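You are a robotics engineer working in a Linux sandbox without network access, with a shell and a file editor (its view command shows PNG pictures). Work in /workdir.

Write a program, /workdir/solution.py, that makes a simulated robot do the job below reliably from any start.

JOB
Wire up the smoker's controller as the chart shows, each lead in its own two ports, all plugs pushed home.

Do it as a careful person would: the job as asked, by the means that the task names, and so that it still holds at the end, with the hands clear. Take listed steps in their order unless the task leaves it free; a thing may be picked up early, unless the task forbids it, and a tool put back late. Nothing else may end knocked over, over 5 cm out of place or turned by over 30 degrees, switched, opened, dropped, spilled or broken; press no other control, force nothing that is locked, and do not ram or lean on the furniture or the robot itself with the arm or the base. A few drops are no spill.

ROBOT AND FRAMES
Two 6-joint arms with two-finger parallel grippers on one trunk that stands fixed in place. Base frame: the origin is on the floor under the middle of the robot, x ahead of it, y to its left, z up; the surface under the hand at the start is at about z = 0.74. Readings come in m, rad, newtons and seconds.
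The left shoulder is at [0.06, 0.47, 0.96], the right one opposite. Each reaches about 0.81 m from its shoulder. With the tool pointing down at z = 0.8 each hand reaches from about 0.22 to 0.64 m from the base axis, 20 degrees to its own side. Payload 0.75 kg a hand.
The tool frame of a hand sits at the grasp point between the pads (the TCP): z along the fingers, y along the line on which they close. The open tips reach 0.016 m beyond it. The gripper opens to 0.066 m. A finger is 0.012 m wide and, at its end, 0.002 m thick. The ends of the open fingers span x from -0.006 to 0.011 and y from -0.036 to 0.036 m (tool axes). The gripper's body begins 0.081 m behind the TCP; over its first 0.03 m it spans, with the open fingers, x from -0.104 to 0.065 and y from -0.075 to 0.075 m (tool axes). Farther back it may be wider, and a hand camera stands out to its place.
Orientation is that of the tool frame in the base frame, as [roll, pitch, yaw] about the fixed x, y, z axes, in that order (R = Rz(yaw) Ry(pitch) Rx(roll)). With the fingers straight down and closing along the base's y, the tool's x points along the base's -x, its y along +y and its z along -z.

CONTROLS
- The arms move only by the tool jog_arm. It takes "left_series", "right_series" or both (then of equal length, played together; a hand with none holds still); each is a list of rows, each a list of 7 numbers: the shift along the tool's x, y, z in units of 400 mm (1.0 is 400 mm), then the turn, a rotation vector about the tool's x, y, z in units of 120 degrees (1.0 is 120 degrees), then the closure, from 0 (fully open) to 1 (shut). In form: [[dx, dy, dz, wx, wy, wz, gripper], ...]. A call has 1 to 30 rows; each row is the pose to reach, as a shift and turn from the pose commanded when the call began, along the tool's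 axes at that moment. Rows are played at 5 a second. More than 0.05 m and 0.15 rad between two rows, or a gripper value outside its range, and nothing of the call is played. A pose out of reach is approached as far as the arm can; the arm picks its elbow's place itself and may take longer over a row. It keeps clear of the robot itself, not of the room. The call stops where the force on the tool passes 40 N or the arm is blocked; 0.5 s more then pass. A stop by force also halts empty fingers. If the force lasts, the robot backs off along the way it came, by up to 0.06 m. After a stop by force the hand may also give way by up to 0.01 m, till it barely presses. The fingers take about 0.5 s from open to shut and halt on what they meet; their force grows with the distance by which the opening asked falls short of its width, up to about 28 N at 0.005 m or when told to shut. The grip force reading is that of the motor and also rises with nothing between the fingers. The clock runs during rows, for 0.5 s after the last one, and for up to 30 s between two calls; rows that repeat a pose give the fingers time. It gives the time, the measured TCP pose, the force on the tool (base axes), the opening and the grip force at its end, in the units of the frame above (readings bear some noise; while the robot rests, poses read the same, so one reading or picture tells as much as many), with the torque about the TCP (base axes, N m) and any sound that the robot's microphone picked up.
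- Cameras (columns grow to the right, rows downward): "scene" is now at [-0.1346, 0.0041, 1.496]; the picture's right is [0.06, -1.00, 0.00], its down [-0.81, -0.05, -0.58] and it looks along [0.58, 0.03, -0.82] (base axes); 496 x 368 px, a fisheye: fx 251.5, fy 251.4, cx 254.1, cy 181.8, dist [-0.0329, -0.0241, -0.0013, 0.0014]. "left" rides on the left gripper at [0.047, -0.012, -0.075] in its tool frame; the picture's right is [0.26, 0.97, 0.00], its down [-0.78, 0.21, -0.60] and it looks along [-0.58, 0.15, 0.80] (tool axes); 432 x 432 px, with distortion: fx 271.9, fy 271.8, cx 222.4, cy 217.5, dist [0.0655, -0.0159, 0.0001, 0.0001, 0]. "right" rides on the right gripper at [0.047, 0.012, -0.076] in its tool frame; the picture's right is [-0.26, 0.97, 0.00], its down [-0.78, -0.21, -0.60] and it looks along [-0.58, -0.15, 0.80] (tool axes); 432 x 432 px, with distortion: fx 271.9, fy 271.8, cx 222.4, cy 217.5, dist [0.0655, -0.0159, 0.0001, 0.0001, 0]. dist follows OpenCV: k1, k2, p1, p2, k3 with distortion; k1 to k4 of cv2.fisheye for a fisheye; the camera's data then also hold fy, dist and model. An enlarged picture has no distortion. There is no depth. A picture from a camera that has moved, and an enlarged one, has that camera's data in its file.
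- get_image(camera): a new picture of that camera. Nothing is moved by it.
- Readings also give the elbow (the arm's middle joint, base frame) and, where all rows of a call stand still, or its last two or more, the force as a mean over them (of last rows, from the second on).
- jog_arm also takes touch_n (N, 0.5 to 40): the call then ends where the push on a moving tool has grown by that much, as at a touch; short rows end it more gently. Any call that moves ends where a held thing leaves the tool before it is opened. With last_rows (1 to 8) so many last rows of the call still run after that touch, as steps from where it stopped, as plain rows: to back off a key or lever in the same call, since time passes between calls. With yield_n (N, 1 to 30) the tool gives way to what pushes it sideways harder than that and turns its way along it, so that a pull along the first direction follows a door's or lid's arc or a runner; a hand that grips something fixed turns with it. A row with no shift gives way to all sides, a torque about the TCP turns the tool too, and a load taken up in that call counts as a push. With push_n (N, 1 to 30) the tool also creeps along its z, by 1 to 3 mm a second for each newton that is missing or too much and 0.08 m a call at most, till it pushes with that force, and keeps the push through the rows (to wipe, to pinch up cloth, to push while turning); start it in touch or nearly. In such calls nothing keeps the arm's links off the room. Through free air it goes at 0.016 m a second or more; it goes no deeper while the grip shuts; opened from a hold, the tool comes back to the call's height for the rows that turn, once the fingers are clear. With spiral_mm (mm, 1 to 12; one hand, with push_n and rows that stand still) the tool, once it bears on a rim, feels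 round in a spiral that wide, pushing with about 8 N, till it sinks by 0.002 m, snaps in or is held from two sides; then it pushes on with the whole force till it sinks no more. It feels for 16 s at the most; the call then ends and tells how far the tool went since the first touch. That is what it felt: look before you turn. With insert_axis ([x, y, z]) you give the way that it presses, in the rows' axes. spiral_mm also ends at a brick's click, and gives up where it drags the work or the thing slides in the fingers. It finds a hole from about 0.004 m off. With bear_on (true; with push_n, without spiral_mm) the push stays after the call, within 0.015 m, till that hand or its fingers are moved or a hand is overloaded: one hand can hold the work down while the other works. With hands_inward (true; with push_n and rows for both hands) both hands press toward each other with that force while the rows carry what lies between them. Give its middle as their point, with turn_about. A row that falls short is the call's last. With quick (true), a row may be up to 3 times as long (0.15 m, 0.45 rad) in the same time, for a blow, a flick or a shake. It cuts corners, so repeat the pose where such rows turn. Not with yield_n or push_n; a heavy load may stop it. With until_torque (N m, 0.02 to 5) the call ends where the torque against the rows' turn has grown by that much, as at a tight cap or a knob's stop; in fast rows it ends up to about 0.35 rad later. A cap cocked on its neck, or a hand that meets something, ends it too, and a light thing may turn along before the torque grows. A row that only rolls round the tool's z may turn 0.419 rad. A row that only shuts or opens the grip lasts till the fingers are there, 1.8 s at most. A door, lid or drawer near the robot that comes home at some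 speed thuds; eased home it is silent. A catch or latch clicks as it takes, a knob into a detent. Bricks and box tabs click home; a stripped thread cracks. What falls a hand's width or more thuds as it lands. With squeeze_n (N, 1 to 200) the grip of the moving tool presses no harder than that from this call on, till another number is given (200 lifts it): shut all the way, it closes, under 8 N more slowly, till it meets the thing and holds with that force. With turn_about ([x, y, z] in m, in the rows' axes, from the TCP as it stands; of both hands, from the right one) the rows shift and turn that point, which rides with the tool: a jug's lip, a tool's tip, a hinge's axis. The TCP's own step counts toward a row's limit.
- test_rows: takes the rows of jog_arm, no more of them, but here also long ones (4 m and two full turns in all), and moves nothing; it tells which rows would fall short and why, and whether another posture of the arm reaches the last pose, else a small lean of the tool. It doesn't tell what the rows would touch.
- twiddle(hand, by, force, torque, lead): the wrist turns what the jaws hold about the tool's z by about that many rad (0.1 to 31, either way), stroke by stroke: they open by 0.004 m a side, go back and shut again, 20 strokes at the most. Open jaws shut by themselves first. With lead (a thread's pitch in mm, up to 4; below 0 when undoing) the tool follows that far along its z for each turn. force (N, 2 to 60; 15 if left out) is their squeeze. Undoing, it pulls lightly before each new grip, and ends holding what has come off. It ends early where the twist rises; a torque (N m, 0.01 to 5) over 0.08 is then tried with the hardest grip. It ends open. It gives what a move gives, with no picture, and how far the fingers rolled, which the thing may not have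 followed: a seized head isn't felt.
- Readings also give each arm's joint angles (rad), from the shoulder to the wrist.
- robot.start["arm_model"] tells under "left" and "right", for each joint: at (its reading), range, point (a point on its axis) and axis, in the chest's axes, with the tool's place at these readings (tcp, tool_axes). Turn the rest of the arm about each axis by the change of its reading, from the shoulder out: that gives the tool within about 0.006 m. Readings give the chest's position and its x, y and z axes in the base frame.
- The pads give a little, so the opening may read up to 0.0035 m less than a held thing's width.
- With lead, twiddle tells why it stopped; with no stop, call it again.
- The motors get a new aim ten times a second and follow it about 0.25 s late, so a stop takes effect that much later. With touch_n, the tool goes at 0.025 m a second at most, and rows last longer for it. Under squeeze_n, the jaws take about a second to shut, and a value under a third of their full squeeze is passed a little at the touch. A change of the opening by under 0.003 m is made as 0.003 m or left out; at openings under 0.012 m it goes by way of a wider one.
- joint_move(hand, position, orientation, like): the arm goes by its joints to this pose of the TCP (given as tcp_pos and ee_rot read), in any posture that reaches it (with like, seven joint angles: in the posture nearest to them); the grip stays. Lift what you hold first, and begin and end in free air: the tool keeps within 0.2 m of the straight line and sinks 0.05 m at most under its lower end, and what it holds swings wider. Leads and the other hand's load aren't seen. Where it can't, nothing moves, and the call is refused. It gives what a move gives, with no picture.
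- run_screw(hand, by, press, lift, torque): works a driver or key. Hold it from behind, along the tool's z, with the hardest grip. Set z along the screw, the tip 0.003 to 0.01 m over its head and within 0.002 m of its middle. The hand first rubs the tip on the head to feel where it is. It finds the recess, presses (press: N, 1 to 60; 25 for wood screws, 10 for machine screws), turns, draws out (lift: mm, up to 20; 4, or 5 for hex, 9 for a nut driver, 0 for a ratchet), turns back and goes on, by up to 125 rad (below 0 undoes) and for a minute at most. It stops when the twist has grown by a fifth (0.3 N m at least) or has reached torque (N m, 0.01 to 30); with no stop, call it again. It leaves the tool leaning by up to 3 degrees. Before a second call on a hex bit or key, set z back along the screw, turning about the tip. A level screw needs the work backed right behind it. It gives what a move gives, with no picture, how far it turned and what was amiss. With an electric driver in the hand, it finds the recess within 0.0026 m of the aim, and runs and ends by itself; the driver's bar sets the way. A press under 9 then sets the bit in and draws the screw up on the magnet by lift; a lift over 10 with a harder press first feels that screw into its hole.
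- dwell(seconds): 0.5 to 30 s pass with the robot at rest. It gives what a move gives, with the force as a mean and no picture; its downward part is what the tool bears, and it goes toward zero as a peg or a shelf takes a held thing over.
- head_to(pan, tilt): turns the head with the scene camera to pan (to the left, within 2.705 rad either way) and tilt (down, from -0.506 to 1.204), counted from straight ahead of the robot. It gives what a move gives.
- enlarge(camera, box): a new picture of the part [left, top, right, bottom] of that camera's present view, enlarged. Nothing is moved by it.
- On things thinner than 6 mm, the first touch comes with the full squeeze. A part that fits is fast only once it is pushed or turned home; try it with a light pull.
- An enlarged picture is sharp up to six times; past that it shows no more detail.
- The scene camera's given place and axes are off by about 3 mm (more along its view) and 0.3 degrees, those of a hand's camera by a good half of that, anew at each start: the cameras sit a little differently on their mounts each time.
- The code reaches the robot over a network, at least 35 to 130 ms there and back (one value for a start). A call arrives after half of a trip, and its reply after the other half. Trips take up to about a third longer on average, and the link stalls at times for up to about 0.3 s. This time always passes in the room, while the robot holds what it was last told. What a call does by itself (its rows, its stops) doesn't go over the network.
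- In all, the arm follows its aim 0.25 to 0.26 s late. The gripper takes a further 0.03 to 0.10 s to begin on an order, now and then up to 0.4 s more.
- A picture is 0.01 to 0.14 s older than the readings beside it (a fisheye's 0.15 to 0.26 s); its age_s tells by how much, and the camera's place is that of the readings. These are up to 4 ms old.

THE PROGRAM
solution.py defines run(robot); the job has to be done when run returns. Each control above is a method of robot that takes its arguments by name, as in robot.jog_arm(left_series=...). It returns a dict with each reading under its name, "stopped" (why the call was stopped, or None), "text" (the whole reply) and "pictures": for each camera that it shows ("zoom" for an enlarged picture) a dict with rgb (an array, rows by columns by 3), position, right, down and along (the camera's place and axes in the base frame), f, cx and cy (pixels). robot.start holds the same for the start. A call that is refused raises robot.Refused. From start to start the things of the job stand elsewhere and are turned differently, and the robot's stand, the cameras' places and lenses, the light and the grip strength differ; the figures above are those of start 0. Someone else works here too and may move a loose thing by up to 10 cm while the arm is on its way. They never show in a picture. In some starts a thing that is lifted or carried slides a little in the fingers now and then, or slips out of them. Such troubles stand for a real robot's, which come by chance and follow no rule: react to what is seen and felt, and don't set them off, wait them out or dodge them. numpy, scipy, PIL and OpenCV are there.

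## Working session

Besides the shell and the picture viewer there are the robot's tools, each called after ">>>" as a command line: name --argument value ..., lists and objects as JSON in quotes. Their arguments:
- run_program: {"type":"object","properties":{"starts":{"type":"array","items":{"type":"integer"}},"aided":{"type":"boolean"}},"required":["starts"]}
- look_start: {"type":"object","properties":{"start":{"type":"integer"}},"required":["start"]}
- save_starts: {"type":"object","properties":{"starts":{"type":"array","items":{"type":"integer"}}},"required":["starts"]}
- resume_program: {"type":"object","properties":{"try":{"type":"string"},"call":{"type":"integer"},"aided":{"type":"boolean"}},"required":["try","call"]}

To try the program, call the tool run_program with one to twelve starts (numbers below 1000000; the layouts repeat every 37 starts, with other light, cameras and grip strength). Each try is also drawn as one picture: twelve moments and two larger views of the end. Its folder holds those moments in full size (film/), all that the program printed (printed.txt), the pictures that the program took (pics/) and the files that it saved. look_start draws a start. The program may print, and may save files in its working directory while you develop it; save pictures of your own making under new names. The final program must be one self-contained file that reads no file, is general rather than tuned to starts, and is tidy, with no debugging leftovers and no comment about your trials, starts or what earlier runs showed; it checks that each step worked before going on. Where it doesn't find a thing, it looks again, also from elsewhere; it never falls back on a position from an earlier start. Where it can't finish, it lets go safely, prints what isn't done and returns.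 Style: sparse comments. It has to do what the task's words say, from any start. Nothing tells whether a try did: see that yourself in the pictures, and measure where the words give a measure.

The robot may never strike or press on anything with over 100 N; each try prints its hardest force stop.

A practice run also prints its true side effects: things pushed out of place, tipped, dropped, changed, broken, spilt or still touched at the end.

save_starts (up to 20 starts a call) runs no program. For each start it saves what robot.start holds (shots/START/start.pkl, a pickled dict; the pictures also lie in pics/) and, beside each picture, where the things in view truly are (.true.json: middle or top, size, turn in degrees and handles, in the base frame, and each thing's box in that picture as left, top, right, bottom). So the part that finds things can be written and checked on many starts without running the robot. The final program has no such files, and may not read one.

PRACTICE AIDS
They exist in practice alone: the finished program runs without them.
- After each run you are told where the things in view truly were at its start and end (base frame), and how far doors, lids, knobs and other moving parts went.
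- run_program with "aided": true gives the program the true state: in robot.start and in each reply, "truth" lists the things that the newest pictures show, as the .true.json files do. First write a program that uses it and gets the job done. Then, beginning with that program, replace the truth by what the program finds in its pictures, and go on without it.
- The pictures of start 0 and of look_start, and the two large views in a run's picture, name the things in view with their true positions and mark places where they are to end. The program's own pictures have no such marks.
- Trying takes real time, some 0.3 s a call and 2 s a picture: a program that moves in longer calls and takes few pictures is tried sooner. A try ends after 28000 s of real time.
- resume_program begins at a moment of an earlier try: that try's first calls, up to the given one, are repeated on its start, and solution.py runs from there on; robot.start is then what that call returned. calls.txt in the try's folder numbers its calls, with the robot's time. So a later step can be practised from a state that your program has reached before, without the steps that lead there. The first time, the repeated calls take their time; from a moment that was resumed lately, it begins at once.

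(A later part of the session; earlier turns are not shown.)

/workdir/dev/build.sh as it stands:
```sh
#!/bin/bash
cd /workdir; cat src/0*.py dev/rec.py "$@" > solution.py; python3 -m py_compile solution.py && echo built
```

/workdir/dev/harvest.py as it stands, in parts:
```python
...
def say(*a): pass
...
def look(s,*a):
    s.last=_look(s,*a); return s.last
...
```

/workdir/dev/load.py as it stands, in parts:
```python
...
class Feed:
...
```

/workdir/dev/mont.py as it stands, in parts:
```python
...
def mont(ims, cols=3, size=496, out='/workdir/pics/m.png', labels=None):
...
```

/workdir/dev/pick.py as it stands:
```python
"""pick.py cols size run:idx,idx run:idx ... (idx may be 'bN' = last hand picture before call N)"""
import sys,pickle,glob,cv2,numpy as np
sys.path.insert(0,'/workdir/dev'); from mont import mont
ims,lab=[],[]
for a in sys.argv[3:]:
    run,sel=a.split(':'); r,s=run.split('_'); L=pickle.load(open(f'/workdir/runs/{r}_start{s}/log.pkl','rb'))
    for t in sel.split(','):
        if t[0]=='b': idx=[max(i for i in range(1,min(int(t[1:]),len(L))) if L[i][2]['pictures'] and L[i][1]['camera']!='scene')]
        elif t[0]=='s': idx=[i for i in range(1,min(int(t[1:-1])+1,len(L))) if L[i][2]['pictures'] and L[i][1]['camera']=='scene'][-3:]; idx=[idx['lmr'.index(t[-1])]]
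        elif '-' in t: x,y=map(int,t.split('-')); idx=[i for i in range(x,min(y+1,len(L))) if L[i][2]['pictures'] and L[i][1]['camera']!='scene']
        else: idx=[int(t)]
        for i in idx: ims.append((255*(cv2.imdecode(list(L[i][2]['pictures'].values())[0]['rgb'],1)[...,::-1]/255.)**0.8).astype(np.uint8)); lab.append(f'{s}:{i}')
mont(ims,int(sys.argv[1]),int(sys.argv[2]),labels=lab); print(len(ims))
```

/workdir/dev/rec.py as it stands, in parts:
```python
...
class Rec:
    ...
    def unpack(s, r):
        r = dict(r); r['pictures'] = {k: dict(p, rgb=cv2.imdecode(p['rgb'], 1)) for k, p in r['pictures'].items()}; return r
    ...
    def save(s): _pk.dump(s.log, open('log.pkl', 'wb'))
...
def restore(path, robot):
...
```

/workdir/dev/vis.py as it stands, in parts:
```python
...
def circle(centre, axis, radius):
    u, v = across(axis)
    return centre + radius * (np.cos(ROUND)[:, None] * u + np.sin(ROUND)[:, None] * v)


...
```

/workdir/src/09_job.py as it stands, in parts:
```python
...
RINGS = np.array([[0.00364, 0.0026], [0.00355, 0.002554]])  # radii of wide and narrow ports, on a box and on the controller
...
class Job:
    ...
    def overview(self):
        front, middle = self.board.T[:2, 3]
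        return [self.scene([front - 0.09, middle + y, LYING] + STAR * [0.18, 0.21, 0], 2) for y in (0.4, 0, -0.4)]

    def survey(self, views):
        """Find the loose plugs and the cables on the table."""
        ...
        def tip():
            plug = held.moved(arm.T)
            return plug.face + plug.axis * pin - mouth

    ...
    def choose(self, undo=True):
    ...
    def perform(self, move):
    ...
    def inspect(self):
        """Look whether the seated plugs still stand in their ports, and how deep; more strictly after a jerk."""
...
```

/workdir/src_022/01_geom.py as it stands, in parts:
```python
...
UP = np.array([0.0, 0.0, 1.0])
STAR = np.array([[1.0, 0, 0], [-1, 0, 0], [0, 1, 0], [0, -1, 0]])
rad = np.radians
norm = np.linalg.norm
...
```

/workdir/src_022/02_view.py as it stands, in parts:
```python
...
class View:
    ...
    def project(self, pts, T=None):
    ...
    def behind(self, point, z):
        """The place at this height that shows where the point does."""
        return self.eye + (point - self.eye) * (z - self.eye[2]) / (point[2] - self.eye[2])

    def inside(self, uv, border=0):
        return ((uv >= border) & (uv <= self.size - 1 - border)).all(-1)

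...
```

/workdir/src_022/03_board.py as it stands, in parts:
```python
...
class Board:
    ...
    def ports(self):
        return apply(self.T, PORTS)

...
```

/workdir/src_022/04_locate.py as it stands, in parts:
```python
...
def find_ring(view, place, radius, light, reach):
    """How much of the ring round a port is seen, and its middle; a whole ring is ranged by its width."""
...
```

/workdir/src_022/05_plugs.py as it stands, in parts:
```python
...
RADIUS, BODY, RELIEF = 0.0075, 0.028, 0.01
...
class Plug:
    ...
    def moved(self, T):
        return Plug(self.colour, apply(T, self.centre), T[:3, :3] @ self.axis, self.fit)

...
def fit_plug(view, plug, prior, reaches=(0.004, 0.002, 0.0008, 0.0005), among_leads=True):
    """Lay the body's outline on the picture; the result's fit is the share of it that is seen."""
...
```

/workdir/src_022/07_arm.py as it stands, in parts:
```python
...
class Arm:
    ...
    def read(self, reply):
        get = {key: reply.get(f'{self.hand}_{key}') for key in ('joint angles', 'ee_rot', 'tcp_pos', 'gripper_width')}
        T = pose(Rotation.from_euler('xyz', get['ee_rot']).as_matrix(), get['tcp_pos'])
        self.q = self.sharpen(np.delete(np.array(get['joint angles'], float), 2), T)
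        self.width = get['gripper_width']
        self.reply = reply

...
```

```bash
cd /workdir; p(){ awk "/^MOVE $2 /{f=1} f{print; n++} n>=$3{exit}" runs/023_start$1/printed.txt | cut -c1-175; }; grep -B12 '^MOVE 516' runs/023_start79/printed.txt | cut -c1-170; p 79 516 9; grep '^inspect' runs/023_start79/printed.txt | grep -o ' 5:[^ ]*' | tr '\n' ' '; echo; grep -B14 '^MOVE 170' runs/023_start81/printed.txt | cut -c1-170;  p 81 170 9
```

```text
 in hand 1 0.8562 [ 3.3 -0.2 10.5] [-1.1 41.3] 0.0136
 ring 0.9584 [-0.5104 0.1959 0.6107]
 ring 0.9528 [-0.3067 0.1941 0.4617]
 in hand 1 0.7375 [ 3.4 -0.1 10.3] [-0. 38.3] 0.0136
 dab [0. 0.] [-1.2 -1.2 -2.6]
  push 7 [-0. -0.3 3.6] [-2.5 -7. 11.6] 
  push 11 [ 0.1177 -0.4056 -1.5891] [ 2.1 -0.2 14.2] snap
 stands 0.7063 [ 1.6023 -0.648 -0.7019]
 seated True [ 1.6023 -0.648 -0.7019] [-0.0179 0.0508 -0.9986]
MARK 510 t 700
inspect 0:0.79/0.1 1:0.87/-0.2 2:0.71/0.4 7:0.86/-0.2 6:0.62/-0.4 9:0.83/-0.5 11:0.61/0.5 10:0.77/-0.7 4:0.82/0.5 5:0.69/2.9
survey yel0:0.427/0.304/96/0.89,0.457/-0.028/-84/0.85
MOVE 516 right blue [ 0.498 -0.3551] port 5 [ 40. -10. -10.  0.] 1 UNPLUG
MOVE 516 right blue [ 0.498 -0.3551] port 5 [ 40. -10. -10.  0.] 1 UNPLUG
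 stands 0.8688 [-0.6367 0.687  1.2285]
 stands 0.8875 [-0.7318 0.3832 1.1223]
 stands 0.8875 [-0.493  0.1126 0.9674]
 pull 8 [ 0.3932 -0.1049 1.1977] [ -2.7  3.6 -17.5] 0.0134 
 pull 11 [0.8 0.3 3.6] [ -2.9  2.8 -19.5] 0.0134 
 pull 14 [12.  3.9 31.3] [-1.7 -1. -7.5] 0.0134 pop
 in hand 1 0.8688 [ 3.5 -0.2 11.2] [-0.8 36.1] 0.0134
 in hand 1 0.8688 [ 3.5 -0.2 11.2] [-0.8 36.1] 0.0134
 5:0.79/0.5  5:0.69/2.9  5:0.76/0.7  5:0.77/0.7  5:0.77/0.7 
 in hand 7 0.525 [ 3.6 -0.2 11.4] [ 1.2 41.2] 0.0136
 lay 45 30 0 0.17 37 11
 in hand 1 0.5625 [ 3.8 -0. 10.8] [-0.1 38.4] 0.0136
 ring 0.9746 [ 0.9277 0.9849 -0.5159]
 ring 0.9496 [0.6311 0.1608 0.3304]
 in hand 1 0.5687 [ 3.9 -0.1 10.6] [-0.1 38.4] 0.0136
 dab [0. 0.] [-0.3257 -0.0267 -1.2697]
  push 7 [-1.5 -0.1 5.7] [ 2. -4. 10.1] 
  push 11 [-1.5156 0.2154 0.1894] [ 9. -5.7 11.1] snap
 stands 0.8313 [-0.9427 0.271  0.2252]
 seated True [-0.9427 0.271  0.2252] [-0.0046 0.0047 -1.  ]
MARK 164 t 237
inspect 0:0.82/-0.0 10:0.81/-0.6 5:0.81/1.9
survey red0:0.293/0.348/168/0.94 ora0:0.360/-0.154/102/0.95,0.423/-0.486/-78/0.92 yel0:0.318/0.298/90/0.96,0.290/-0.032/-96/0.95 gre0:0.242/-0.530/-84/0.94 pur0:0.262/0.0
MOVE 170 right blue [ 0.4547 -0.3971] port 5 [ 40. -20. -20.  0.] 1 UNPLUG
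MOVE 170 right blue [ 0.4547 -0.3971] port 5 [ 40. -20. -20.  0.] 1 UNPLUG
 stands 0.85 [-1.4754 1.553  1.5318]
 stands 0.8438 [-0.9105 1.249  1.4148]
 stands 0.8875 [-0.5524 1.1719 0.9883]
 pull 8 [0.15  0.1037 1.3236] [ -3.8  1.2 -21. ] 0.0133 
 pull 11 [ 9.6 2.4 21. ] [-3.1 -1.4 -7.7] 0.0136 pop
 in hand 1 0.5813 [ 4.2 -0. 11. ] [-2. 38.5] 0.0136
 in hand 1 0.625 [ 4.2 0. 10.9] [-1.9 37.9] 0.0136
 ring 0.9764 [-0.0151 0.0886 -0.9346]
```

```bash
cd /workdir; p(){ awk "/^MOVE $2 /{f=1} f{print; n++} n>=$3{exit}" runs/023_start$1/printed.txt | cut -c1-175; }; p 85 167 62 | grep -v 'push 11'; p 83 456 62| grep -v 'push 11'
```

```text
MOVE 167 right green [ 0.3869 -0.276 ] port 11 [24. 0. 0. 0.] 1 
 sight 2 0.8875 [ 0.3886 -0.275  0.7463] [-0.9174 0.3964 -0.0362]
 sight 2 0.8812 [ 0.3887 -0.2752 0.7471] [-0.919  0.3932 -0.0295]
 sight 2 0.8812 [ 0.3884 -0.2751 0.7474] [-0.9199 0.3912 -0.0276]
 down [24. 0.] 0.034 [1.1702 0.8866 0.0273] [-13.3 -4.7  7.2]
 in hand 1 0.6125 [ 4.9 0.2 10.3] [-0. 21.7] 0.0135
 bring 0.13 0.5 36
 in hand 1 0.75 [ 4.2 0.1 11.4] [-0.2 24.9] 0.0135
 ring 0.9479 [-1.1617 0.0708 0.5432]
 ring 0.9435 [0.1611 0.3783 0.1124]
 in hand 1 0.6813 [ 4.  0.1 11.7] [-0.2 25.6] 0.0135
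 dab [0. 0.] [-0.3054 0.7111 -0.4452]
  push 7 [ 0.  0.9 13.3] [-0.7 2.3 13.3] 
 dab [-1.5 0. ] [-0.3036 -0.0787 -0.4926]
  push 7 [ 1.1 -0. 13.1] [ 2.6 -1.4 13.7] 
 ring 0.9396 [-0.0239 0.1471 0.3778]
 in hand 1 0.6687 [ 3.9 0.1 11.6] [-0.1 26.7] 0.0135
 dab [-1.5 -0.5] [ 0.7044 -0.6299 -0.3833]
 dab [-2. 0.] [-0.6752 -0.9197 -0.4702]
  push 7 [ 1.9 -0.6 13.2] [ 3.9 3.3 15.4] 
 ring 0.9368 [ 0.184 -0.0139 0.3281]
 in hand 1 0.6813 [ 3.9 0.1 11.6] [-0.4 26.1] 0.0135
 dab [-2. 0.] [-0.2087 -0.1719 -0.1704]
  push 7 [ 2.6 0.5 13.2] [ 6.9 5.1 11.7] 
 dab [-2. 0.] [-0.5082 0.9436 -0.2664]
  push 7 [ 1.5 1.2 13.5] [ 8.1 5.1 11.3] 
 ring 0.9205 [ 0.2304 -0.0344 0.4154]
 in hand 1 0.6687 [ 3.8 0.1 11.6] [-0.5 26.7] 0.0135
 dab [-2. -0.5] [-0.7169 0.2971 -0.4384]
  push 7 [ 1.6 1.1 13.2] [ 1.7 0.6 11.3] 
 dab [-2. -0.5] [-0.5611 0.6089 -0.476 ]
  push 7 [ 1.9 1.6 13.2] [ 6.5 3.6 13.6] 
 ring 0.9383 [-0.1095 0.1186 0.4591]
 in hand 1 0.6813 [ 3.7 0.1 11.8] [-0.3 26.7] 0.0135
 dab [-2. -0.5] [-1.1671 -0.561 -0.6465]
  push 7 [ 1.2 0.4 13.1] [ 5.5 3.4 12.1] 
 dab [-2.5 0. ] [-1.6297 1.5222 -0.7577]
  push 7 [ 0.7 1.6 12.9] [ 1.7 -1. 13.2] 
 ring 0.9412 [-0.1549 0.2647 0.3441]
 in hand 1 0.6813 [ 3.7 0.1 11.6] [-0.3 25.9] 0.0135
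 dab [-2.5 -0.5] [-0.4046 -0.8597 -0.5858]
  push 7 [ 2.6 0.2 13.1] [ 8.4 3.5 12.5] 
 dab [-2.5 -0.5] [-0.1514 -0.829 -0.3805]
 ring 0.9406 [0.0072 0.067 0.1988]
 in hand 1 0.6687 [ 3.7 0.1 11.6] [-0.4 26.3] 0.0135
 dab [-2.5 -0.5] [-1.64  -0.4868 -0.6368]
  push 7 [ 0.9 0.2 13.1] [-0.4 0.3 14.5] 
 dab [-3. 0.] [-1.5625 -0.3075 -0.4195]
  push 7 [ 1.4 -0.1 13.4] [ 3.3 2.2 12.3] 
Trying again: the green plug does not enter its port.
MARK 287 t 385
inspect 0:0.74/0.2 7:0.86/-0.9 4:0.76/0.2
survey ora2:0.414/-0.434/-132/0.87,0.512/-0.125/84/0.79 yel0:0.386/-0.132/-108/0.92,0.492/0.185/66/0.91 gre1:0.391/-0.277/180/0.92 blu1:0.475/-0.223/96/0.91,0.511/-0.554/-84/0
options ora:10.4 yel:4.6 gre:-4.5 blu:4.8 pur:5.0
MOVE 293 right green [ 0.3909 -0.277 ] port None [ 20. -15.  0.  0.] 1 
 sight 2 0.8875 [ 0.3928 -0.2752 0.7464] [-0.999 -0.0057 -0.0441]
 sight 2 0.8938 [ 0.3932 -0.2752 0.7465] [-0.9998 -0.0005 0.0191]
 sight 2 0.8938 [ 0.3927 -0.275  0.7474] [-0.9993 -0.0044 -0.0376]
 down [20. 15.] 0.0372 [-0.1085 0.1612 0.1147] [13.2 6.1 -6.4]
 in hand 1 0.7375 [ 4.6 0.1 10.2] [-0.8 19. ] 0.0139
 set down 0.0908 [ 0.3225 -0.3779 0.7475] [-0.9999 -0.0145 -0.  ]
MOVE 456 right orange [ 0.456 -0.44 ] port 6 [ 24.  0. 20. -40.] 1 
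 sight 2 0.8875 [ 0.4532 -0.4374 0.7502] [-0.0113 -0.9994 0.0314]
 sight 3 0.8875 [ 0.4531 -0.4371 0.7494] [-0.0102 -0.9997 0.0226]
 sight 3 0.8875 [ 0.453 -0.4372 0.7489] [-0.0111 -0.9998 0.0186]
 down [24. 0.] 0.034 [ 0.4083 -0.0119 -0.6647] [3.3 3.1 4.3]
 in hand 1 0.6438 [ 3. -0.1 11.1] [ 0.3 25.8] 0.0136
 lay None 45 0 0.17 31 14
 in hand 1 0.6562 [ 2.9 -0. 11.4] [-0.6 26.2] 0.0136
 ring 0.9067 [1.0658 0.7624 1.116 ]
 ring 0.9343 [1.2339 0.9293 1.3432]
 in hand 7 0.4437 [-1.8 -0.1 9.9] [-0.8 28.2] 0.0136
 dab [0. 0.] [1.6 0.7 3. ]
  push 7 [1. 0.2 9.9] [10.8 14.9 6.9] 
 dab [-1.5 -0.5] [0.7 0. 3.3]
 ring 0.9269 [2.2 0.7 0.9]
 in hand 7 0.425 [-2.3 -0.1 9.7] [ 0. 27.2] 0.0136
 dab [-1.5 -0.5] [-0.4 0.2 3.7]
  push 7 [ 0.6 0.4 10.4] [ 1.2 0.1 11.5] 
 dab [-2. -0.5] [-0.5 0.2 3.4]
  push 7 [1. 0.5 9.4] [ 5.9 9.3 10.8] 
 ring 0.6498 [1.9911 0.9831 1.1262]
 in hand 7 0.425 [-3. -0.1 9. ] [ 0.5 27.3] 0.0136
 dab [-2. -1.] [-1.6 -0.  2.5]
  push 7 [ 0.3 0.9 10. ] [ 2.1 -1.7 12.5] 
 dab [-2. -1.5] [-1.5 -0.1 3.2]
  push 7 [-0.2 1.3 10. ] [ 8.8 12.2 11.4] 
 ring 0.4894 [2.7 1.1 1.1]
 in hand 7 0.3812 [-3.3 -0.  8.7] [ 1.5 27.7] 0.0136
 dab [-1.5 -2. ] [-3.3 -0.5 3.5]
 dab [-1.5 -2. ] [ 0.1 -0.4 5.2]
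 ring 0.6372 [3.6 1.6 1.1]
 in hand 7 0.3812 [-3.2 -0.1 9.3] [ 1.2 29.5] 0.0136
 dab [-1.5 -2. ] [-2.3 -0.1 2.9]
  push 7 [-1.2 1.7 11. ] [ 9.4 15.3 10.9] 
 dab [-1.5 -2.5] [-2.9 -0.1 3.6]
 ring 0.9428 [2.1 0.8 1.1]
 in hand 7 0.4 [-1.5 -0.2 11.8] [-0.1 34.4] 0.0136
 dab [-1.5 -2.5] [-0.4614 -1.8127 1.863 ]
  push 7 [ 1.3 1.1 11.4] [ 0.4 3.8 12.5] 
 dab [-2. -2.5] [-1.5935 -0.3992 1.765 ]
  push 7 [ 0.5 2.2 11.4] [10.9 17.9 9.9] 
 ring 0.9468 [1.2856 0.7687 1.2252]
 in hand 7 0.6 [ 2.1 -0. 11.5] [ 0.1 36.9] 0.0136
 dab [-2. -2.5] [-0. -2.4 -1.2]
  push 7 [0.4 2.1 6.5] [ 2.  0.8 11.5] 
 stands 0.5062 [-0.7228 -0.2636 -0.0845]
 seated True [-0.7228 -0.2636 -0.0845] [-0.0062 -0.0083 -0.9999]
MARK 562 t 746
inspect 0:0.77/0.1 2:0.64/0.2 11:0.84/0.1 7:0.62/0.5 9:0.83/-0.3 8:0.87/0.0 10:0.79/-0.6 6:0.86/0.1 4:0.69/-0.4 3:0.80/0.0 5:0.71/0.8
survey ora2:0.373/0.224/174/0.93
options ora:-6.8
MOVE 568 left orange [0.373 0.224] port 1 [24. 0. 0. 0.] 1 
 sight 2 0.8875 [0.3727 0.2228 0.7483] [-0.986  0.1449 -0.0821]
 sight 3 0.8875 [0.3725 0.2227 0.7486] [-0.9869 0.1454 -0.07 ]
 sight 3 0.8875 [0.3728 0.2225 0.7485] [-0.9866 0.1461 -0.0722]
 down [24. 0.] 0.034 [ 0.9606 -0.8883 -0.2336] [-9.8 5.7 5.4]
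 in hand 7 0.5875 [ 5.8 0.4 11.8] [ 0.9 24.2] 0.0136
 bring 0.13 0.5 34
 in hand 1 0.6 [ 5.9 0.4 11.7] [ 0.7 23.3] 0.0136
 ring 0.9723 [-0.0619 -0.0568 -1.2461]
 ring 0.9549 [-0.2581 -0.1672 -1.1446]
```

```bash
cd /workdir; p(){ awk "/^MOVE $2 /{f=1} f{print; n++} n>=$3{exit}" runs/023_start$1/printed.txt | cut -c1-175; }; p 85 316 27 | tail -20| grep -v 'push 11'; python3 dev/pick.py 6 300 023_83:468-490,540-560 023_85:183-205
```

```text
 in hand 1 0.6062 [ 3.7 0.1 12.5] [-0.4 40.7] 0.0135
 ring 0.9425 [-0.5672 0.1881 1.1666]
 ring 0.9463 [-0.2023 0.399  0.7876]
 in hand 1 0.5938 [ 3.4 0. 13.6] [-0.1 40.6] 0.0135
 dab [0. 0.] [-0.9 1.2 -2. ]
  push 7 [-0.3 1.4 11.6] [-2.  0.5 15.4] 
 dab [0.5 0. ] [ 1.5137 0.3218 -1.9087]
  push 7 [ 1.4 -0.3 10.7] [ 6.1 3.1 11.3] 
 ring 0.9453 [-0.1648 -0.0273 0.8357]
 in hand 7 0.5312 [ 3.3 0. 13.7] [ 0.6 40.4] 0.0135
 dab [0. 0.] [-0.0017 -0.6856 -1.8785]
  push 7 [ 0.3 -0.4 11.8] [ 1.1 0.7 15.9] 
 dab [1. 0.5] [ 1.  1.2 -2.2]
  push 7 [-0.1 -0.6 7.2] [3.3 1.2 8.5] 
  push 15 [-1.3 -0.4 -2.4] [ 1.5 -0.4 20.4] snap
 stands 0.6625 [ 2.2 -0.1 -0.6]
14
```

View /workdir/pics/m.png

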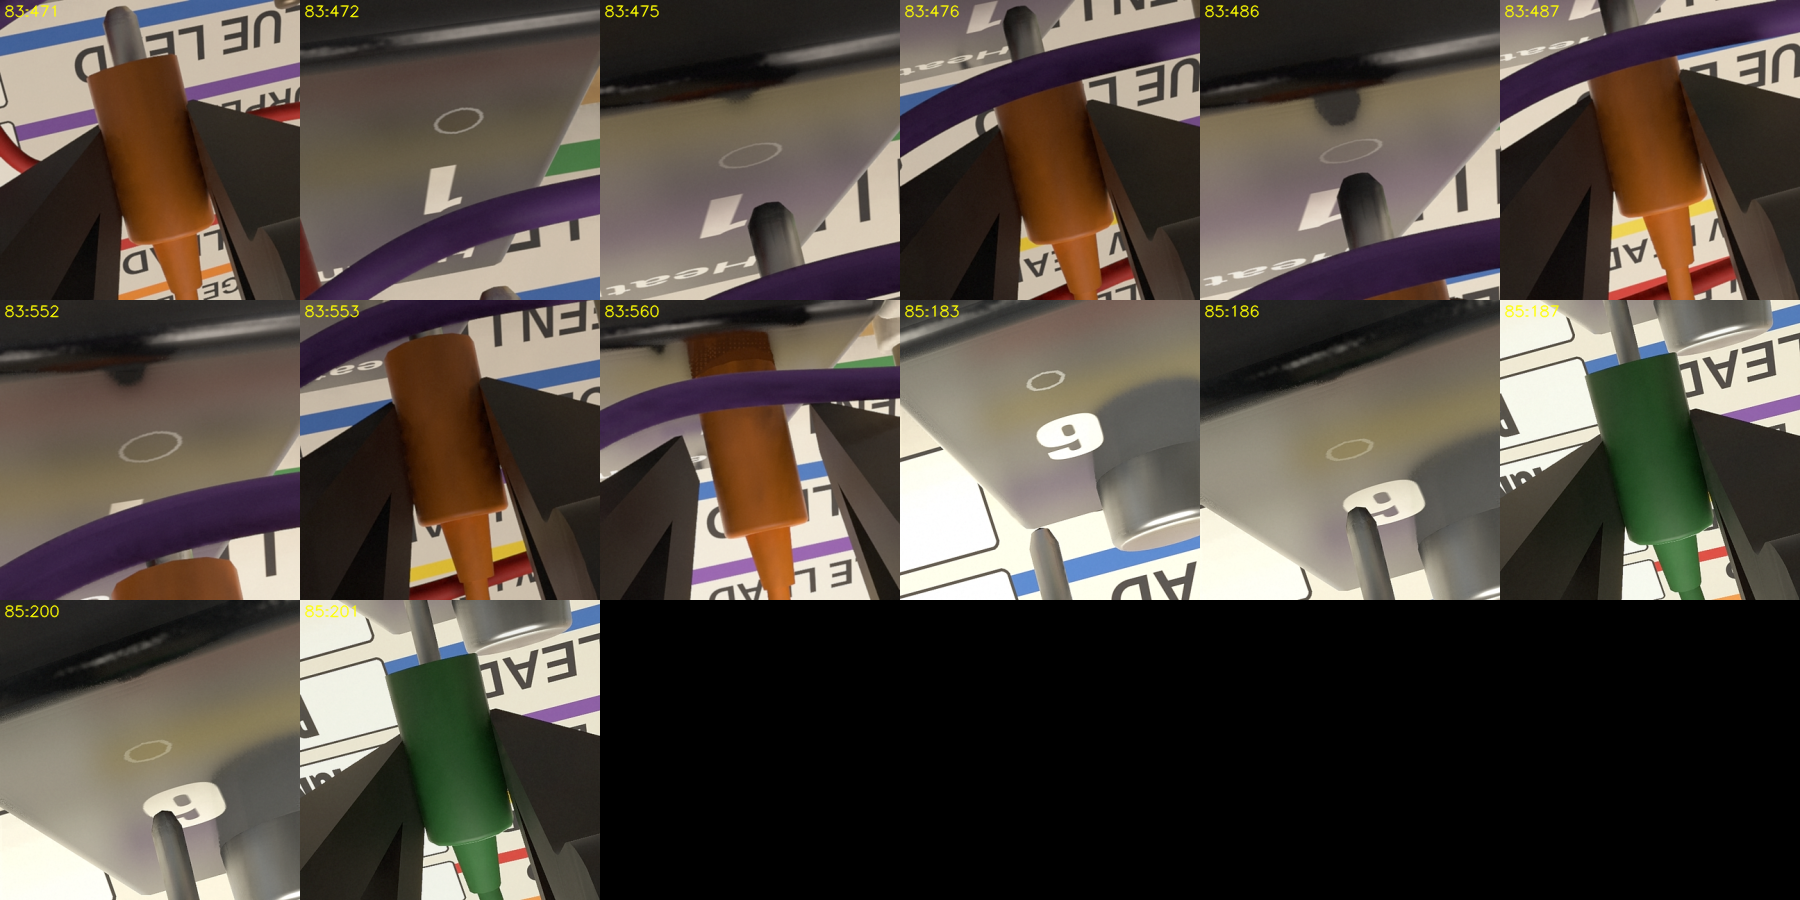

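```bash
cd /workdir; ls runs/023_start85/state_*; cat > dev/probe.py <<'E'

RESUME = ('023_start85', 162)
_push = Job.push
def push(self, arm, held, azimuth, mouth, forces):
    r = _push(self, arm, held, azimuth, mouth, forces)
    if not r:
        plug = held.moved(arm.T); tip = plug.face + plug.axis * self.board.pins[self.wiring[held.colour][0]]
        view = arm.look(tip + 0.012 * STAR, 12)
        img = view.rgb.copy()
        port = norm(self.board.ports - tip, axis=1).argmin()
        fit, seen = find_ring(view, mouth, RINGS[int(port >= 6), int(self.board.pins[port] > 0.012)], port >= 6, 0.005)
        say('   on lid', (tip - self.board.ports[port]) * 1000, fit, (seen - self.board.ports[port]) * 1000, (view.behind(seen, tip[2]) - tip) * 1000)
        for p, c in ((tip, (255, 0, 0)), (seen, (0, 255, 0))):
            cv2.drawMarker(img, tuple(np.int32(np.round(view.project(p)))), c, cv2.MARKER_CROSS, 10)
        cv2.imwrite(f'lid_{self.robot.n}.png', img[..., ::-1])
    return r
Job.push = push
def run(robot):
    rec = Rec(robot); rec.n0 = RESUME[1]
    job = restore(f'/workdir/runs/{RESUME[0]}/state_{RESUME[1]}.pkl', rec)
    try:
        job.inspect(); job.survey(job.overview()); job.perform(job.choose())
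    except Trouble as t:
        print(t)
    finally:
        rec.save(); print('\n' * 2100)
E
grep -B3 '^MOVE 167' runs/023_start85/printed.txt | head -1 | cut -c1-50;  grep '^MARK' runs/023_start85/printed.txt | head -5; cat dev/ev.py; cat dev/harvest.py | head -40
```

```text
runs/023_start85/state_124.pkl
runs/023_start85/state_161.pkl
runs/023_start85/state_287.pkl
runs/023_start85/state_310.pkl
runs/023_start85/state_370.pkl
runs/023_start85/state_409.pkl
runs/023_start85/state_446.pkl
runs/023_start85/state_526.pkl
runs/023_start85/state_565.pkl
runs/023_start85/state_57.pkl
runs/023_start85/state_601.pkl
runs/023_start85/state_639.pkl
runs/023_start85/state_665.pkl
runs/023_start85/state_702.pkl
runs/023_start85/state_742.pkl
runs/023_start85/state_89.pkl
inspect 0:0.75/0.2 7:0.86/-0.8 4:0.78/-0.1
MARK 57 t 79
MARK 89 t 132
MARK 124 t 182
MARK 161 t 238
MARK 287 t 385
exec(open('/workdir/dev/load.py').read())
from types import SimpleNamespace as NS
WIR={'orange': [1, 6], 'red': [0, 7], 'yellow': [3, 8], 'purple': [2, 9], 'blue': [5, 10], 'green': [4, 11]}
def say(*a): pass
kind=sys.argv[1]; last=None
for e in harvested(sys.argv[2],kind):
    job=NS(board=NS(pins=e['pins'],ports=e['ports']),wiring=WIR)
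    arm=NS(look=lambda *a:e['view'],width=e['width'],T=e['tool'],tool=lambda q:e['tool'])
    g,o=e['given'],e['seen']
    try:
        if kind=='sight':
            if e['args'][0]<0.05 and last: g=last
            elif e['args'][0]>0.05: g.fit=0.9
            last=r=Job.sight(job,arm,g,*e['args']); f=lambda p:f'{p.centre[0]:.3f},{p.centre[1]:.3f},{p.centre[2]:.4f} h{np.degrees(bearing(p.axis)):.0f} i{np.degrees(np.arcsin(p.axis[2])):.0f}'
            if o is None or norm(r.centre-o.centre)>0.0025 or norm(r.axis-o.axis)>0.1 or abs(r.axis[2])>0.15: print(e['run'],e['n'],g.colour[:3],o and f(o),'->',f(r))
        elif kind=='in_hand':
            r=Job.in_hand(job,arm,g); f=lambda p:f'{np.round(p.centre*1000,1)} t{np.degrees(np.arcsin(p.axis[2])):.0f} {p.fit:.2f}'
            if o is None or norm(r.centre-o.centre)>0.001 or norm(r.axis-o.axis)>0.03: print(e['run'],e['n'],g.colour[:3],f(g),'|',o and f(o),'->',f(r))
        else:
            port=norm(e['ports']-g.face,axis=1).argmin(); m=e['mouth'] if norm(e['mouth']-e['ports'][port])<0.01 else e['ports'][port]
            r=Job.standing(job,arm,g,m); f=lambda p:f'{np.round((p.face-m)*1000,1)} {p.fit:.2f}'
            if o is None or norm(r.centre-o.centre)>0.0007 or r.face[2]-m[2]>0.001: print(e['run'],e['n'],g.colour[:3],port,o and f(o),'->',f(r))
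    except Trouble as t: print(e['run'],e['n'],g.colour[:3],'TROUBLE',t); last=None
"""harvest.py RUN S : replay a run with its own program and keep what in_hand / standing were shown"""
import sys,pickle,io,contextlib,time
DIR=f'/workdir/runs/{sys.argv[1]}_start{sys.argv[2]}'
exec(compile(open(DIR+'/solution.py').read(),'sol','exec'))
def mark(j): pass
def say(*a): pass
out=[]
_look=Arm.look
def look(s,*a):
    s.last=_look(s,*a); return s.last
Arm.look=look
def wrapit(name):
    f=getattr(Job,name)
    def g(s,arm,plug,*a):
        r=None; arm.last=None
        try:
            r=f(s,arm,plug,*a); return r
        finally:
            v=arm.last
            if v is not None:
                out.append(dict(kind=name,args=a,n=s.robot.n,hand=arm.hand,view={k:x for k,x in v.__dict__.items() if k not in('dbg','free','masks')},tool=arm.tool(v.q),width=arm.width,
                            given=(plug.colour,plug.centre,plug.axis),seen=r and (r.colour,r.centre,r.axis,r.fit),ports=s.board.ports,pins=s.board.pins.copy(),mouth=getattr(s,'mouth',None)))
    setattr(Job,name,g)
wrapit('in_hand'); wrapit('standing'); wrapit('sight')
_sm=Job.see_mouth
def sm(s,*a):
    r=_sm(s,*a)
    if r: s.mouth=r[0][0]
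    return r
Job.see_mouth=sm
Job.inspect_=Job.inspect
t=time.time()
job=Job(Rec(None,DIR+'/log.pkl',10**6))
try: job.prepare(); job.wire()
except (Trouble,SystemExit,AssertionError) as e: print('end',repr(e)[:100])
pickle.dump(out,open(f'/workdir/dev/h_{sys.argv[1]}_{sys.argv[2]}.pkl','wb')); print(len(out),job.robot.n,time.time()-t)
```

```bash
cd /workdir; sed -i "s/'023_start85', 162/'023_start85', 161/" dev/probe.py; dev/build.sh dev/probe.py; (for s in 74 75 76 77 78 79 80 81 82 83 84 85; do python3 dev/harvest.py 023 $s; done > /tmp/harv.txt 2>&1 &) 
```

```text
built
```

>>> resume_program --try "023_start85" --call 161

```text
start 85: the program ran to its end; ended at 275 s after 33 calls; force stops 0; side effects: none; picture: runs/024_start85/film.png
truly, at the start (base frame, m): red lead middle [0.422, 0.119, 0.744]; red plug middle [0.417, 0.284, 0.747], turned 2.0 degrees; red plug middle [0.426, -0.047, 0.748], turned -163.0 degrees; orange lead middle [0.492, -0.284, 0.743]; orange plug middle [0.516, -0.122, 0.747], turned -4.0 degrees; orange plug middle [0.419, -0.431, 0.747], turned 129.0 degrees; purple lead middle [0.337, 0.138, 0.743]; purple plug middle [0.326, 0.303, 0.747], turned 14.0 degrees; purple plug middle [0.348, -0.027, 0.747], turned 7.0 degrees; yellow lead middle [0.443, 0.027, 0.743]; yellow plug middle [0.39, -0.132, 0.747], turned -14.0 degrees; green lead middle [0.337, -0.313, 0.743]; green plug middle [0.324, -0.146, 0.747], turned 8.0 degrees; green plug middle [0.349, -0.481, 0.747], turned 11.0 degrees; blue lead middle [0.5, -0.383, 0.745]; blue plug middle [0.48, -0.219, 0.748], turned 3.0 degrees
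truly, at the end (base frame, m): red lead middle [0.559, 0.05, 0.84]; red plug middle [0.553, 0.168, 0.798], turned 29.0 degrees; red plug middle [0.565, -0.086, 0.815], turned 9.0 degrees; purple lead middle [0.337, 0.138, 0.743]; purple plug middle [0.348, -0.027, 0.747], turned 7.0 degrees; yellow lead middle [0.441, 0.028, 0.743]; yellow plug middle [0.39, -0.132, 0.748], turned -9.0 degrees; green lead middle [0.599, -0.31, 0.834]; green plug middle [0.553, -0.375, 0.795], turned 46.0 degrees; green plug middle [0.566, -0.228, 0.812], turned -9.0 degrees; wiring chart middle [0.796, -0.222, 0.873], turned -93.0 degrees
ring 0.9543 [-1.23  0.2275 0.2927]
 ring 0.9323 [0.5133 0.1267 0.3167]
 in hand 1 0.6875 [ 3.9 0.1 11.5] [-0.7 26.8] 0.0135
 dab [0. 0.] [ 1.0318 -0.3799 -0.9409]
  push 7 [ 1.4 -0.2 9. ] [8. 3.1 9.7] 
  push 11 [-0.3 -0.2 3.5] [ 1.7 1.9 16.3] 
  push 15 [-0.9402 0.276 -1.0789] [ 3.2 2.1 22.6] snap
 stands 0.6875 [0.2791 0.2489 0.0187]
 seated True [0.2791 0.2489 0.0187] [ 0.0132 0.0052 -0.9999]
```

```bash
cd /workdir; python3 dev/hole.py 021 022 023 >/dev/null; cat > /tmp/a.py <<'E'
import pickle,numpy as np
R=pickle.load(open('/tmp/hole.pkl','rb'))
for thin in (0,1):
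  for ctl in (0,1):
    print('thin',thin,'ctl',ctl)
    D=[]
    for r in R:
        if (r['col'] in('gre','yel'))!=thin or (int(r['port'])>=6)!=ctl or len(r['dabs'])>8: continue
        az=np.radians(r['a'][2]); Rz=np.array([[np.cos(az),np.sin(az)],[-np.sin(az),np.cos(az)]])
        old=r['run'][:3]!='023'; off=np.array([(1.0 if thin else 0.4)*old*(not ctl),0])
        for k,(d,p) in enumerate(zip(r['dabs'],r['push'])):
            if p: D.append((*(Rz@d[:2]+off),k==len(r['dabs'])-1,d[2],p[0][1][2]-(14 if thin else 10),k))
    D=np.array(D); ok=D[:,2]>0
    print(' ok n',ok.sum(),'mean',D[ok,:2].mean(0).round(2),'sd',D[ok,:2].std(0).round(2),'range',D[ok,:2].min(0).round(1),D[ok,:2].max(0).round(1))
    print(' miss',*[f'{a:.1f},{b:.1f}/{z:.1f}' for a,b,_,_,z,k in D[~ok] if k==0])
E
python3 /tmp/a.py; cat /tmp/harv.txt | tail -3
```

```text
thin 0 ctl 0
 ok n 125 mean [ 0.74 -0.15] sd [0.74 0.58] range [-1.2 -1.5] [2.7 1.6]
 miss -1.5,-0.4/-0.7 0.1,-1.8/-5.5 0.9,-0.5/-0.3 -1.6,-0.7/0.0 1.7,0.3/-0.5 -0.6,0.1/-1.9 0.7,0.4/-1.9 1.3,-0.2/-1.9 -0.6,0.4/-2.1 1.4,-1.0/-1.5 1.7,-0.5/-0.8
thin 0 ctl 1
 ok n 118 mean [ 0.38 -0.21] sd [0.8  0.63] range [-2.5 -2.1] [2.  1.4]
 miss -1.9,-0.3/-1.6 -0.6,0.5/-2.0
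thin 1 ctl 0
 ok n 61 mean [ 0.83 -0.01] sd [0.77 0.66] range [-0.8 -2.1] [2.8 1.5]
 miss 2.3,1.7/-0.9 1.6,0.3/-0.9 2.5,0.3/0.1 1.7,-0.6/0.3 1.3,1.2/-0.1 -0.8,-0.4/-0.8 1.0,0.8/-0.8 1.6,0.4/-0.1 2.6,1.0/0.3 1.9,-1.0/-0.5 -0.8,-0.5/-2.4 -0.9,-0.3/-2.4 0.1,-0.0/-1.4
thin 1 ctl 1
 ok n 60 mean [0.5  0.03] sd [0.7  0.72] range [-1.2 -1.5] [2.4 1.6]
 miss -0.3,1.2/-1.5 1.0,-1.4/-2.0 -0.9,-0.2/-2.5 -0.2,0.6/-1.1 -0.9,1.2/-2.4
95 566 81.7322051525116
Trying again: the right arm stopped in row 1 (right hand): the force on the tool passed its limit at 40 N (the readings are from after the stop); the commanded pose is now the measured one.
105 627 79.80306768417358
```

```bash
cd /workdir; cat > /tmp/a.py <<'E'
import pickle,sys,numpy as np
for run,a,b in (('023_start85',187,215),('022_start46',118,130),('023_start85',334,352)):
    L=pickle.load(open(f'/workdir/runs/{run}/log.pkl','rb'))
    for i in range(a,b):
        e=L[i]
        if e[0]=='jog_arm':
            r=e[2]; print(i,len(e[1]['right_series']),np.round(np.array(r['right_tcp_pos'])*1000,1),r['right_force'])
    print()
E
python3 /tmp/a.py
```

```text
188 1 [ 553.5 -230.8  837.4] [-10.1, -4.8, 4.0]
189 1 [ 553.9 -229.4  838. ] [8.7, 7.3, -9.0]
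190 9 [ 552.7 -229.2  834.3] [-0.1, -0.4, 7.8]
191 4 [ 553. -229.  834.] [-0.7, 2.3, 13.3]
192 3 [ 552.9 -229.   834.5] [-1.2, -1.3, -1.2]
193 1 [ 552.6 -229.5  840.8] [7.9, 7.8, -9.3]
194 1 [ 550.7 -229.1  837. ] [4.1, 0.5, 5.0]
195 1 [ 551.1 -229.8  837.3] [-7.7, -7.4, 6.0]
196 3 [ 552.6 -230.1  834.2] [-8.4, -5.6, 7.6]
197 5 [ 552.5 -229.9  833.8] [2.6, -1.4, 13.7]
198 3 [ 552.7 -229.9  834.3] [0.6, -0.2, -0.5]
199 1 [ 553.2 -229.9  841.8] [8.9, 6.0, -8.5]
202 1 [ 552.1 -230.1  839.7] [-3.0, -0.3, -8.3]
203 9 [ 554.  -230.4  834.4] [-9.0, -8.2, 8.8]
204 1 [ 554.  -231.1  839.9] [5.9, 4.4, -8.9]
205 1 [ 551.1 -227.8  841.6] [10.8, 5.8, -8.2]
206 2 [ 550.7 -230.5  837.2] [2.4, 1.9, 3.0]
207 4 [ 552.6 -230.8  834.3] [-9.1, -5.6, 8.2]
208 5 [ 553.1 -230.6  833.9] [3.9, 3.3, 15.4]
209 3 [ 553.1 -230.6  834.4] [4.2, 3.7, -2.5]
210 1 [ 553.1 -231.2  841.1] [8.7, 7.2, -8.4]
213 1 [ 550.6 -229.2  837.7] [-4.6, -6.3, 4.6]
214 1 [ 551.9 -230.9  836.4] [-7.7, -5.2, 4.3]

118 1 [ 501.5 -115.6  843.8] [-1.7, -2.3, 3.6]
119 3 [ 502.1 -113.8  840.4] [2.8, 2.5, 4.8]
120 4 [ 501.8 -113.8  839.7] [3.3, 4.2, 13.1]
121 4 [ 501.8 -113.7  839.6] [-4.0, -7.8, 18.9]
122 4 [ 502.3 -113.2  840.5] [1.3, 2.1, -2.1]
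123 1 [ 503.  -111.2  849.5] [0.9, -2.0, -8.0]
124 1 [ 502.7 -112.2  851.7] [8.2, 9.5, -6.7]
125 2 [ 501.7 -115.8  845.6] [0.0, 3.8, 4.2]
126 4 [ 501.7 -116.4  839.7] [-3.4, -2.3, 6.4]
127 4 [ 501.9 -116.3  839.5] [-1.1, 0.8, 17.4]
128 4 [ 502.  -116.2  839.3] [0.8, 4.0, 21.4]
129 4 [ 502.  -116.3  839.7] [3.0, 3.6, -1.0]

334 5 [ 536.3 -228.4  844.3] [1.0, 0.2, 4.1]
335 1 [ 553.9 -226.9  845.5] [-10.0, -6.2, 4.4]
338 1 [ 555.3 -226.5  842.6] [1.5, 1.2, 3.5]
339 1 [ 553.8 -227.   842.5] [10.3, 8.1, -8.4]
340 8 [ 553.1 -226.1  837.7] [-3.1, -3.3, 7.2]
341 4 [ 553.5 -225.9  837.3] [-2.0, 0.5, 15.4]
342 3 [ 553.6 -225.9  837.3] [-2.3, -1.9, 17.3]
343 4 [ 553.8 -224.9  838.5] [-0.2, 0.5, -2.6]
344 1 [ 554.5 -223.8  848.4] [3.8, 3.7, -6.6]
345 1 [ 553.7 -226.2  847.4] [-9.5, -6.0, 3.6]
346 1 [ 554.4 -227.2  841.8] [-9.6, -6.3, 4.7]
347 3 [ 555.4 -226.9  837.8] [-8.0, -4.8, 3.9]
348 5 [ 555.7 -227.5  836.4] [6.1, 3.1, 11.3]
349 4 [ 555.8 -227.5  836.2] [-1.5, -1.5, 15.7]
350 4 [ 556.3 -227.8  835.4] [-0.7, -1.0, -2.9]
351 1 [ 556.3 -227.3  847. ] [-0.1, 0.3, -6.5]
```

```bash
cd /workdir; cat > /tmp/a.py <<'E'
exec(open('/workdir/dev/load.py').read())
for run,st,a,b,held in (('023_start85',161,186,213,Plug('green',[0.004,0.0001,0.0117],[np.cos(rad(26)),0,np.sin(rad(26))])),):
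    L=pickle.load(open(f'/workdir/runs/{run}/log.pkl','rb')); job=restore(f'/workdir/runs/{run}/state_{st}.pkl',Feed(L)); arm=job.arms['right']
    for i in range(a,b):
        e=L[i]
        if e[0]=='jog_arm':
            arm.read(e[2]); p=held.moved(arm.T); tip=p.face+p.axis*0.014-job.board.ports[11]
            print(i,len(e[1]['right_series']),np.round(tip*1000,1),np.round(np.degrees(p.axis[:2]),1),np.round(arm.q,4),e[2]['right_force'])
E
python3 /tmp/a.py
```

```text
188 1 [ 0.2 -0.9  3. ] [ 0.4 -0.2] [ 0.6507  0.6142  1.9095 -2.1062  0.6841  2.45  ] [-10.1, -4.8, 4.0]
189 1 [0.6 0.9 3.6] [0.4 0.5] [ 0.6504  0.6133  1.9078 -2.1115  0.6789  2.4623] [8.7, 7.3, -9.0]
190 9 [-0.6  1.1 -0.1] [0.4 0.3] [ 0.6527  0.6219  1.9099 -2.1201  0.686   2.4717] [-0.1, -0.4, 7.8]
191 4 [-0.3  1.3 -0.3] [0.5 0.3] [ 0.652   0.6236  1.9099 -2.1276  0.6871  2.4762] [-0.7, 2.3, 13.3]
192 3 [-0.4  1.1  0.2] [0.5 0. ] [ 0.6531  0.6224  1.9091 -2.1207  0.6874  2.467 ] [-1.2, -1.3, -1.2]
193 1 [-0.8  0.3  6.4] [ 0.2 -0.3] [ 0.6532  0.6034  1.9108 -2.093   0.676   2.4326] [7.9, 7.8, -9.3]
194 1 [-2.8  1.2  2.6] [0.1 0.3] [ 0.6541  0.6091  1.918  -2.1129  0.6781  2.4633] [4.1, 0.5, 5.0]
195 1 [-2.2  0.1  3. ] [ 0.4 -0.1] [ 0.6571  0.6125  1.9144 -2.1006  0.6901  2.4521] [-7.7, -7.4, 6.0]
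196 3 [-0.6  0.3 -0.1] [0.6 0.4] [ 0.6519  0.6223  1.913  -2.1267  0.6907  2.4808] [-8.4, -5.6, 7.6]
197 5 [-0.7  0.3 -0.5] [0.6 0.1] [ 0.6529  0.6241  1.9125 -2.1267  0.6932  2.4771] [2.6, -1.4, 13.7]
198 3 [-0.5  0.5  0. ] [0.7 0.3] [ 0.6519  0.6227  1.9131 -2.1297  0.6916  2.4805] [0.6, -0.2, -0.5]
199 1 [0.2 0.4 7.5] [1.  0.4] [ 0.6535  0.6061  1.9134 -2.1101  0.6908  2.4628] [8.9, 6.0, -8.5]
202 1 [-1.7 -0.1  5.1] [-0.5  0.1] [ 0.6489  0.5999  1.9139 -2.0954  0.6616  2.4378] [-3.0, -0.3, -8.3]
203 9 [ 0.1 -0.4 -0.2] [-0.6  0.3] [ 0.6483  0.6175  1.9011 -2.0873  0.6658  2.4404] [-9.0, -8.2, 8.8]
204 1 [-0.1 -1.2  5.2] [-1.   0.3] [ 0.6478  0.6011  1.9009 -2.0577  0.6554  2.4118] [5.9, 4.4, -8.9]
205 1 [-3.   2.2  6.9] [-0.9  0.5] [ 0.6563  0.5948  1.9066 -2.0568  0.6562  2.4141] [10.8, 5.8, -8.2]
206 2 [-3.3 -0.7  2.6] [-0.8 -0.2] [ 0.6512  0.6031  1.9152 -2.0862  0.6628  2.4288] [2.4, 1.9, 3.0]
207 4 [-1.3 -0.7 -0.3] [-0.6  0.3] [ 0.6481  0.6146  1.9095 -2.1     0.6668  2.4509] [-9.1, -5.6, 8.2]
208 5 [-0.7 -0.3 -0.6] [-0.4  0.4] [ 0.6464  0.6169  1.9104 -2.115   0.6682  2.4644] [3.9, 3.3, 15.4]
209 3 [-0.6 -0.2 -0.1] [-0.2  0.6] [ 0.6461  0.616   1.9119 -2.1205  0.6695  2.4702] [4.2, 3.7, -2.5]
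210 1 [-0.5 -0.8  6.6] [-0.   0.8] [ 0.6461  0.5989  1.9159 -2.1069  0.6667  2.4578] [8.7, 7.2, -8.4]
```

```bash
cd /workdir; grep '^inspect' runs/023_start81/printed.txt | grep -o ' 5:[^ ]*' | tr '\n' ' '; cat > /tmp/a.py <<'E'
exec(open('/workdir/dev/load.py').read())
from mont import mont
ims=[];lab=[]
for run,sts in (('023_start79',(0,510)),('023_start81',(0,164))):
    L=pickle.load(open(f'/workdir/runs/{run}/log.pkl','rb'))
    S=sorted(int(f.split('_')[-1][:-4]) for f in glob.glob(f'/workdir/runs/{run}/state_*')); k=S.index(sts[1])
    for st in S[k-1:k+2]:
        job=restore(f'/workdir/runs/{run}/state_{st}.pkl',Feed(L))
        for i in range(st+1,st+4):
            if L[i][0]!='enlarge': continue
            v=View(Rec.unpack(None,L[i][2])['pictures']['zoom']); v.white=job.white; v.T=v.given@job.board.camera_error
            place=job.board.ports[5]+UP*BODY/2; uv=v.project(place)
            if not v.inside(uv,30) or v.f<900: continue
            def in_port(p): return np.r_[(p.centre - place) / [0.0001, 0.001, 0.01], p.axis[:2] / 0.02]
            fits=[]
            for z in (0,0.004,0.008):
                p=fit_plug(v,Plug('blue',place+UP*z,-UP),in_port,(0.002,0.001,0.0005)); fits.append((p.fit,p,getattr(v,'dbg',np.zeros((0,2)))))
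            _,p,edge=max(fits,key=lambda f:f[0]); print(run,st,[(round(f[0],2),round((f[1].centre[2]-place[2])*1000,1)) for f in fits],job.arms['right'].upset)
            x,y=np.int32(uv)-40; crop=cv2.resize(v.rgb[max(y,0):y+80,max(x,0):x+80],None,fx=5,fy=5,interpolation=cv2.INTER_CUBIC)
            for e in edge: cv2.circle(crop,tuple(np.int32((e-[max(x,0),max(y,0)]+0.5)*5)),1,(255,255,0),-1)
            ims.append(crop); lab.append(f'{run[-2:]}:{st}'); break
mont(ims,3,400,labels=lab)
E
python3 /tmp/a.py
```

```text
 5:0.82/-1.1  5:0.81/0.6  5:0.81/1.9  5:0.75/0.1  5:0.76/0.0  5:0.75/0.1  5:0.76/0.1  5:0.75/0.1  5:0.76/0.1  5:0.74/0.1  5:0.75/0.1  5:0.75/0.1  5:0.75/0.1  5:0.76/0.6  5:0.76/0.1 023_start79 474 [(np.float64(0.78), np.float64(0.5)), (np.float64(0.79), np.float64(0.5)), (np.float64(0.74), np.float64(1.0))] False
023_start79 510 [(np.float64(0.67), np.float64(1.3)), (np.float64(0.66), np.float64(1.3)), (np.float64(0.69), np.float64(2.9))] False
023_start79 547 [(np.float64(0.76), np.float64(0.7)), (np.float64(0.76), np.float64(0.7)), (np.float64(0.72), np.float64(0.8))] True
023_start81 130 [(np.float64(0.8), np.float64(0.5)), (np.float64(0.81), np.float64(0.6)), (np.float64(0.78), np.float64(1.9))] False
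023_start81 164 [(np.float64(0.79), np.float64(0.6)), (np.float64(0.8), np.float64(0.6)), (np.float64(0.81), np.float64(1.9))] False
023_start81 200 [(np.float64(0.74), np.float64(0.1)), (np.float64(0.75), np.float64(0.1)), (np.float64(0.74), np.float64(0.0))] True
```

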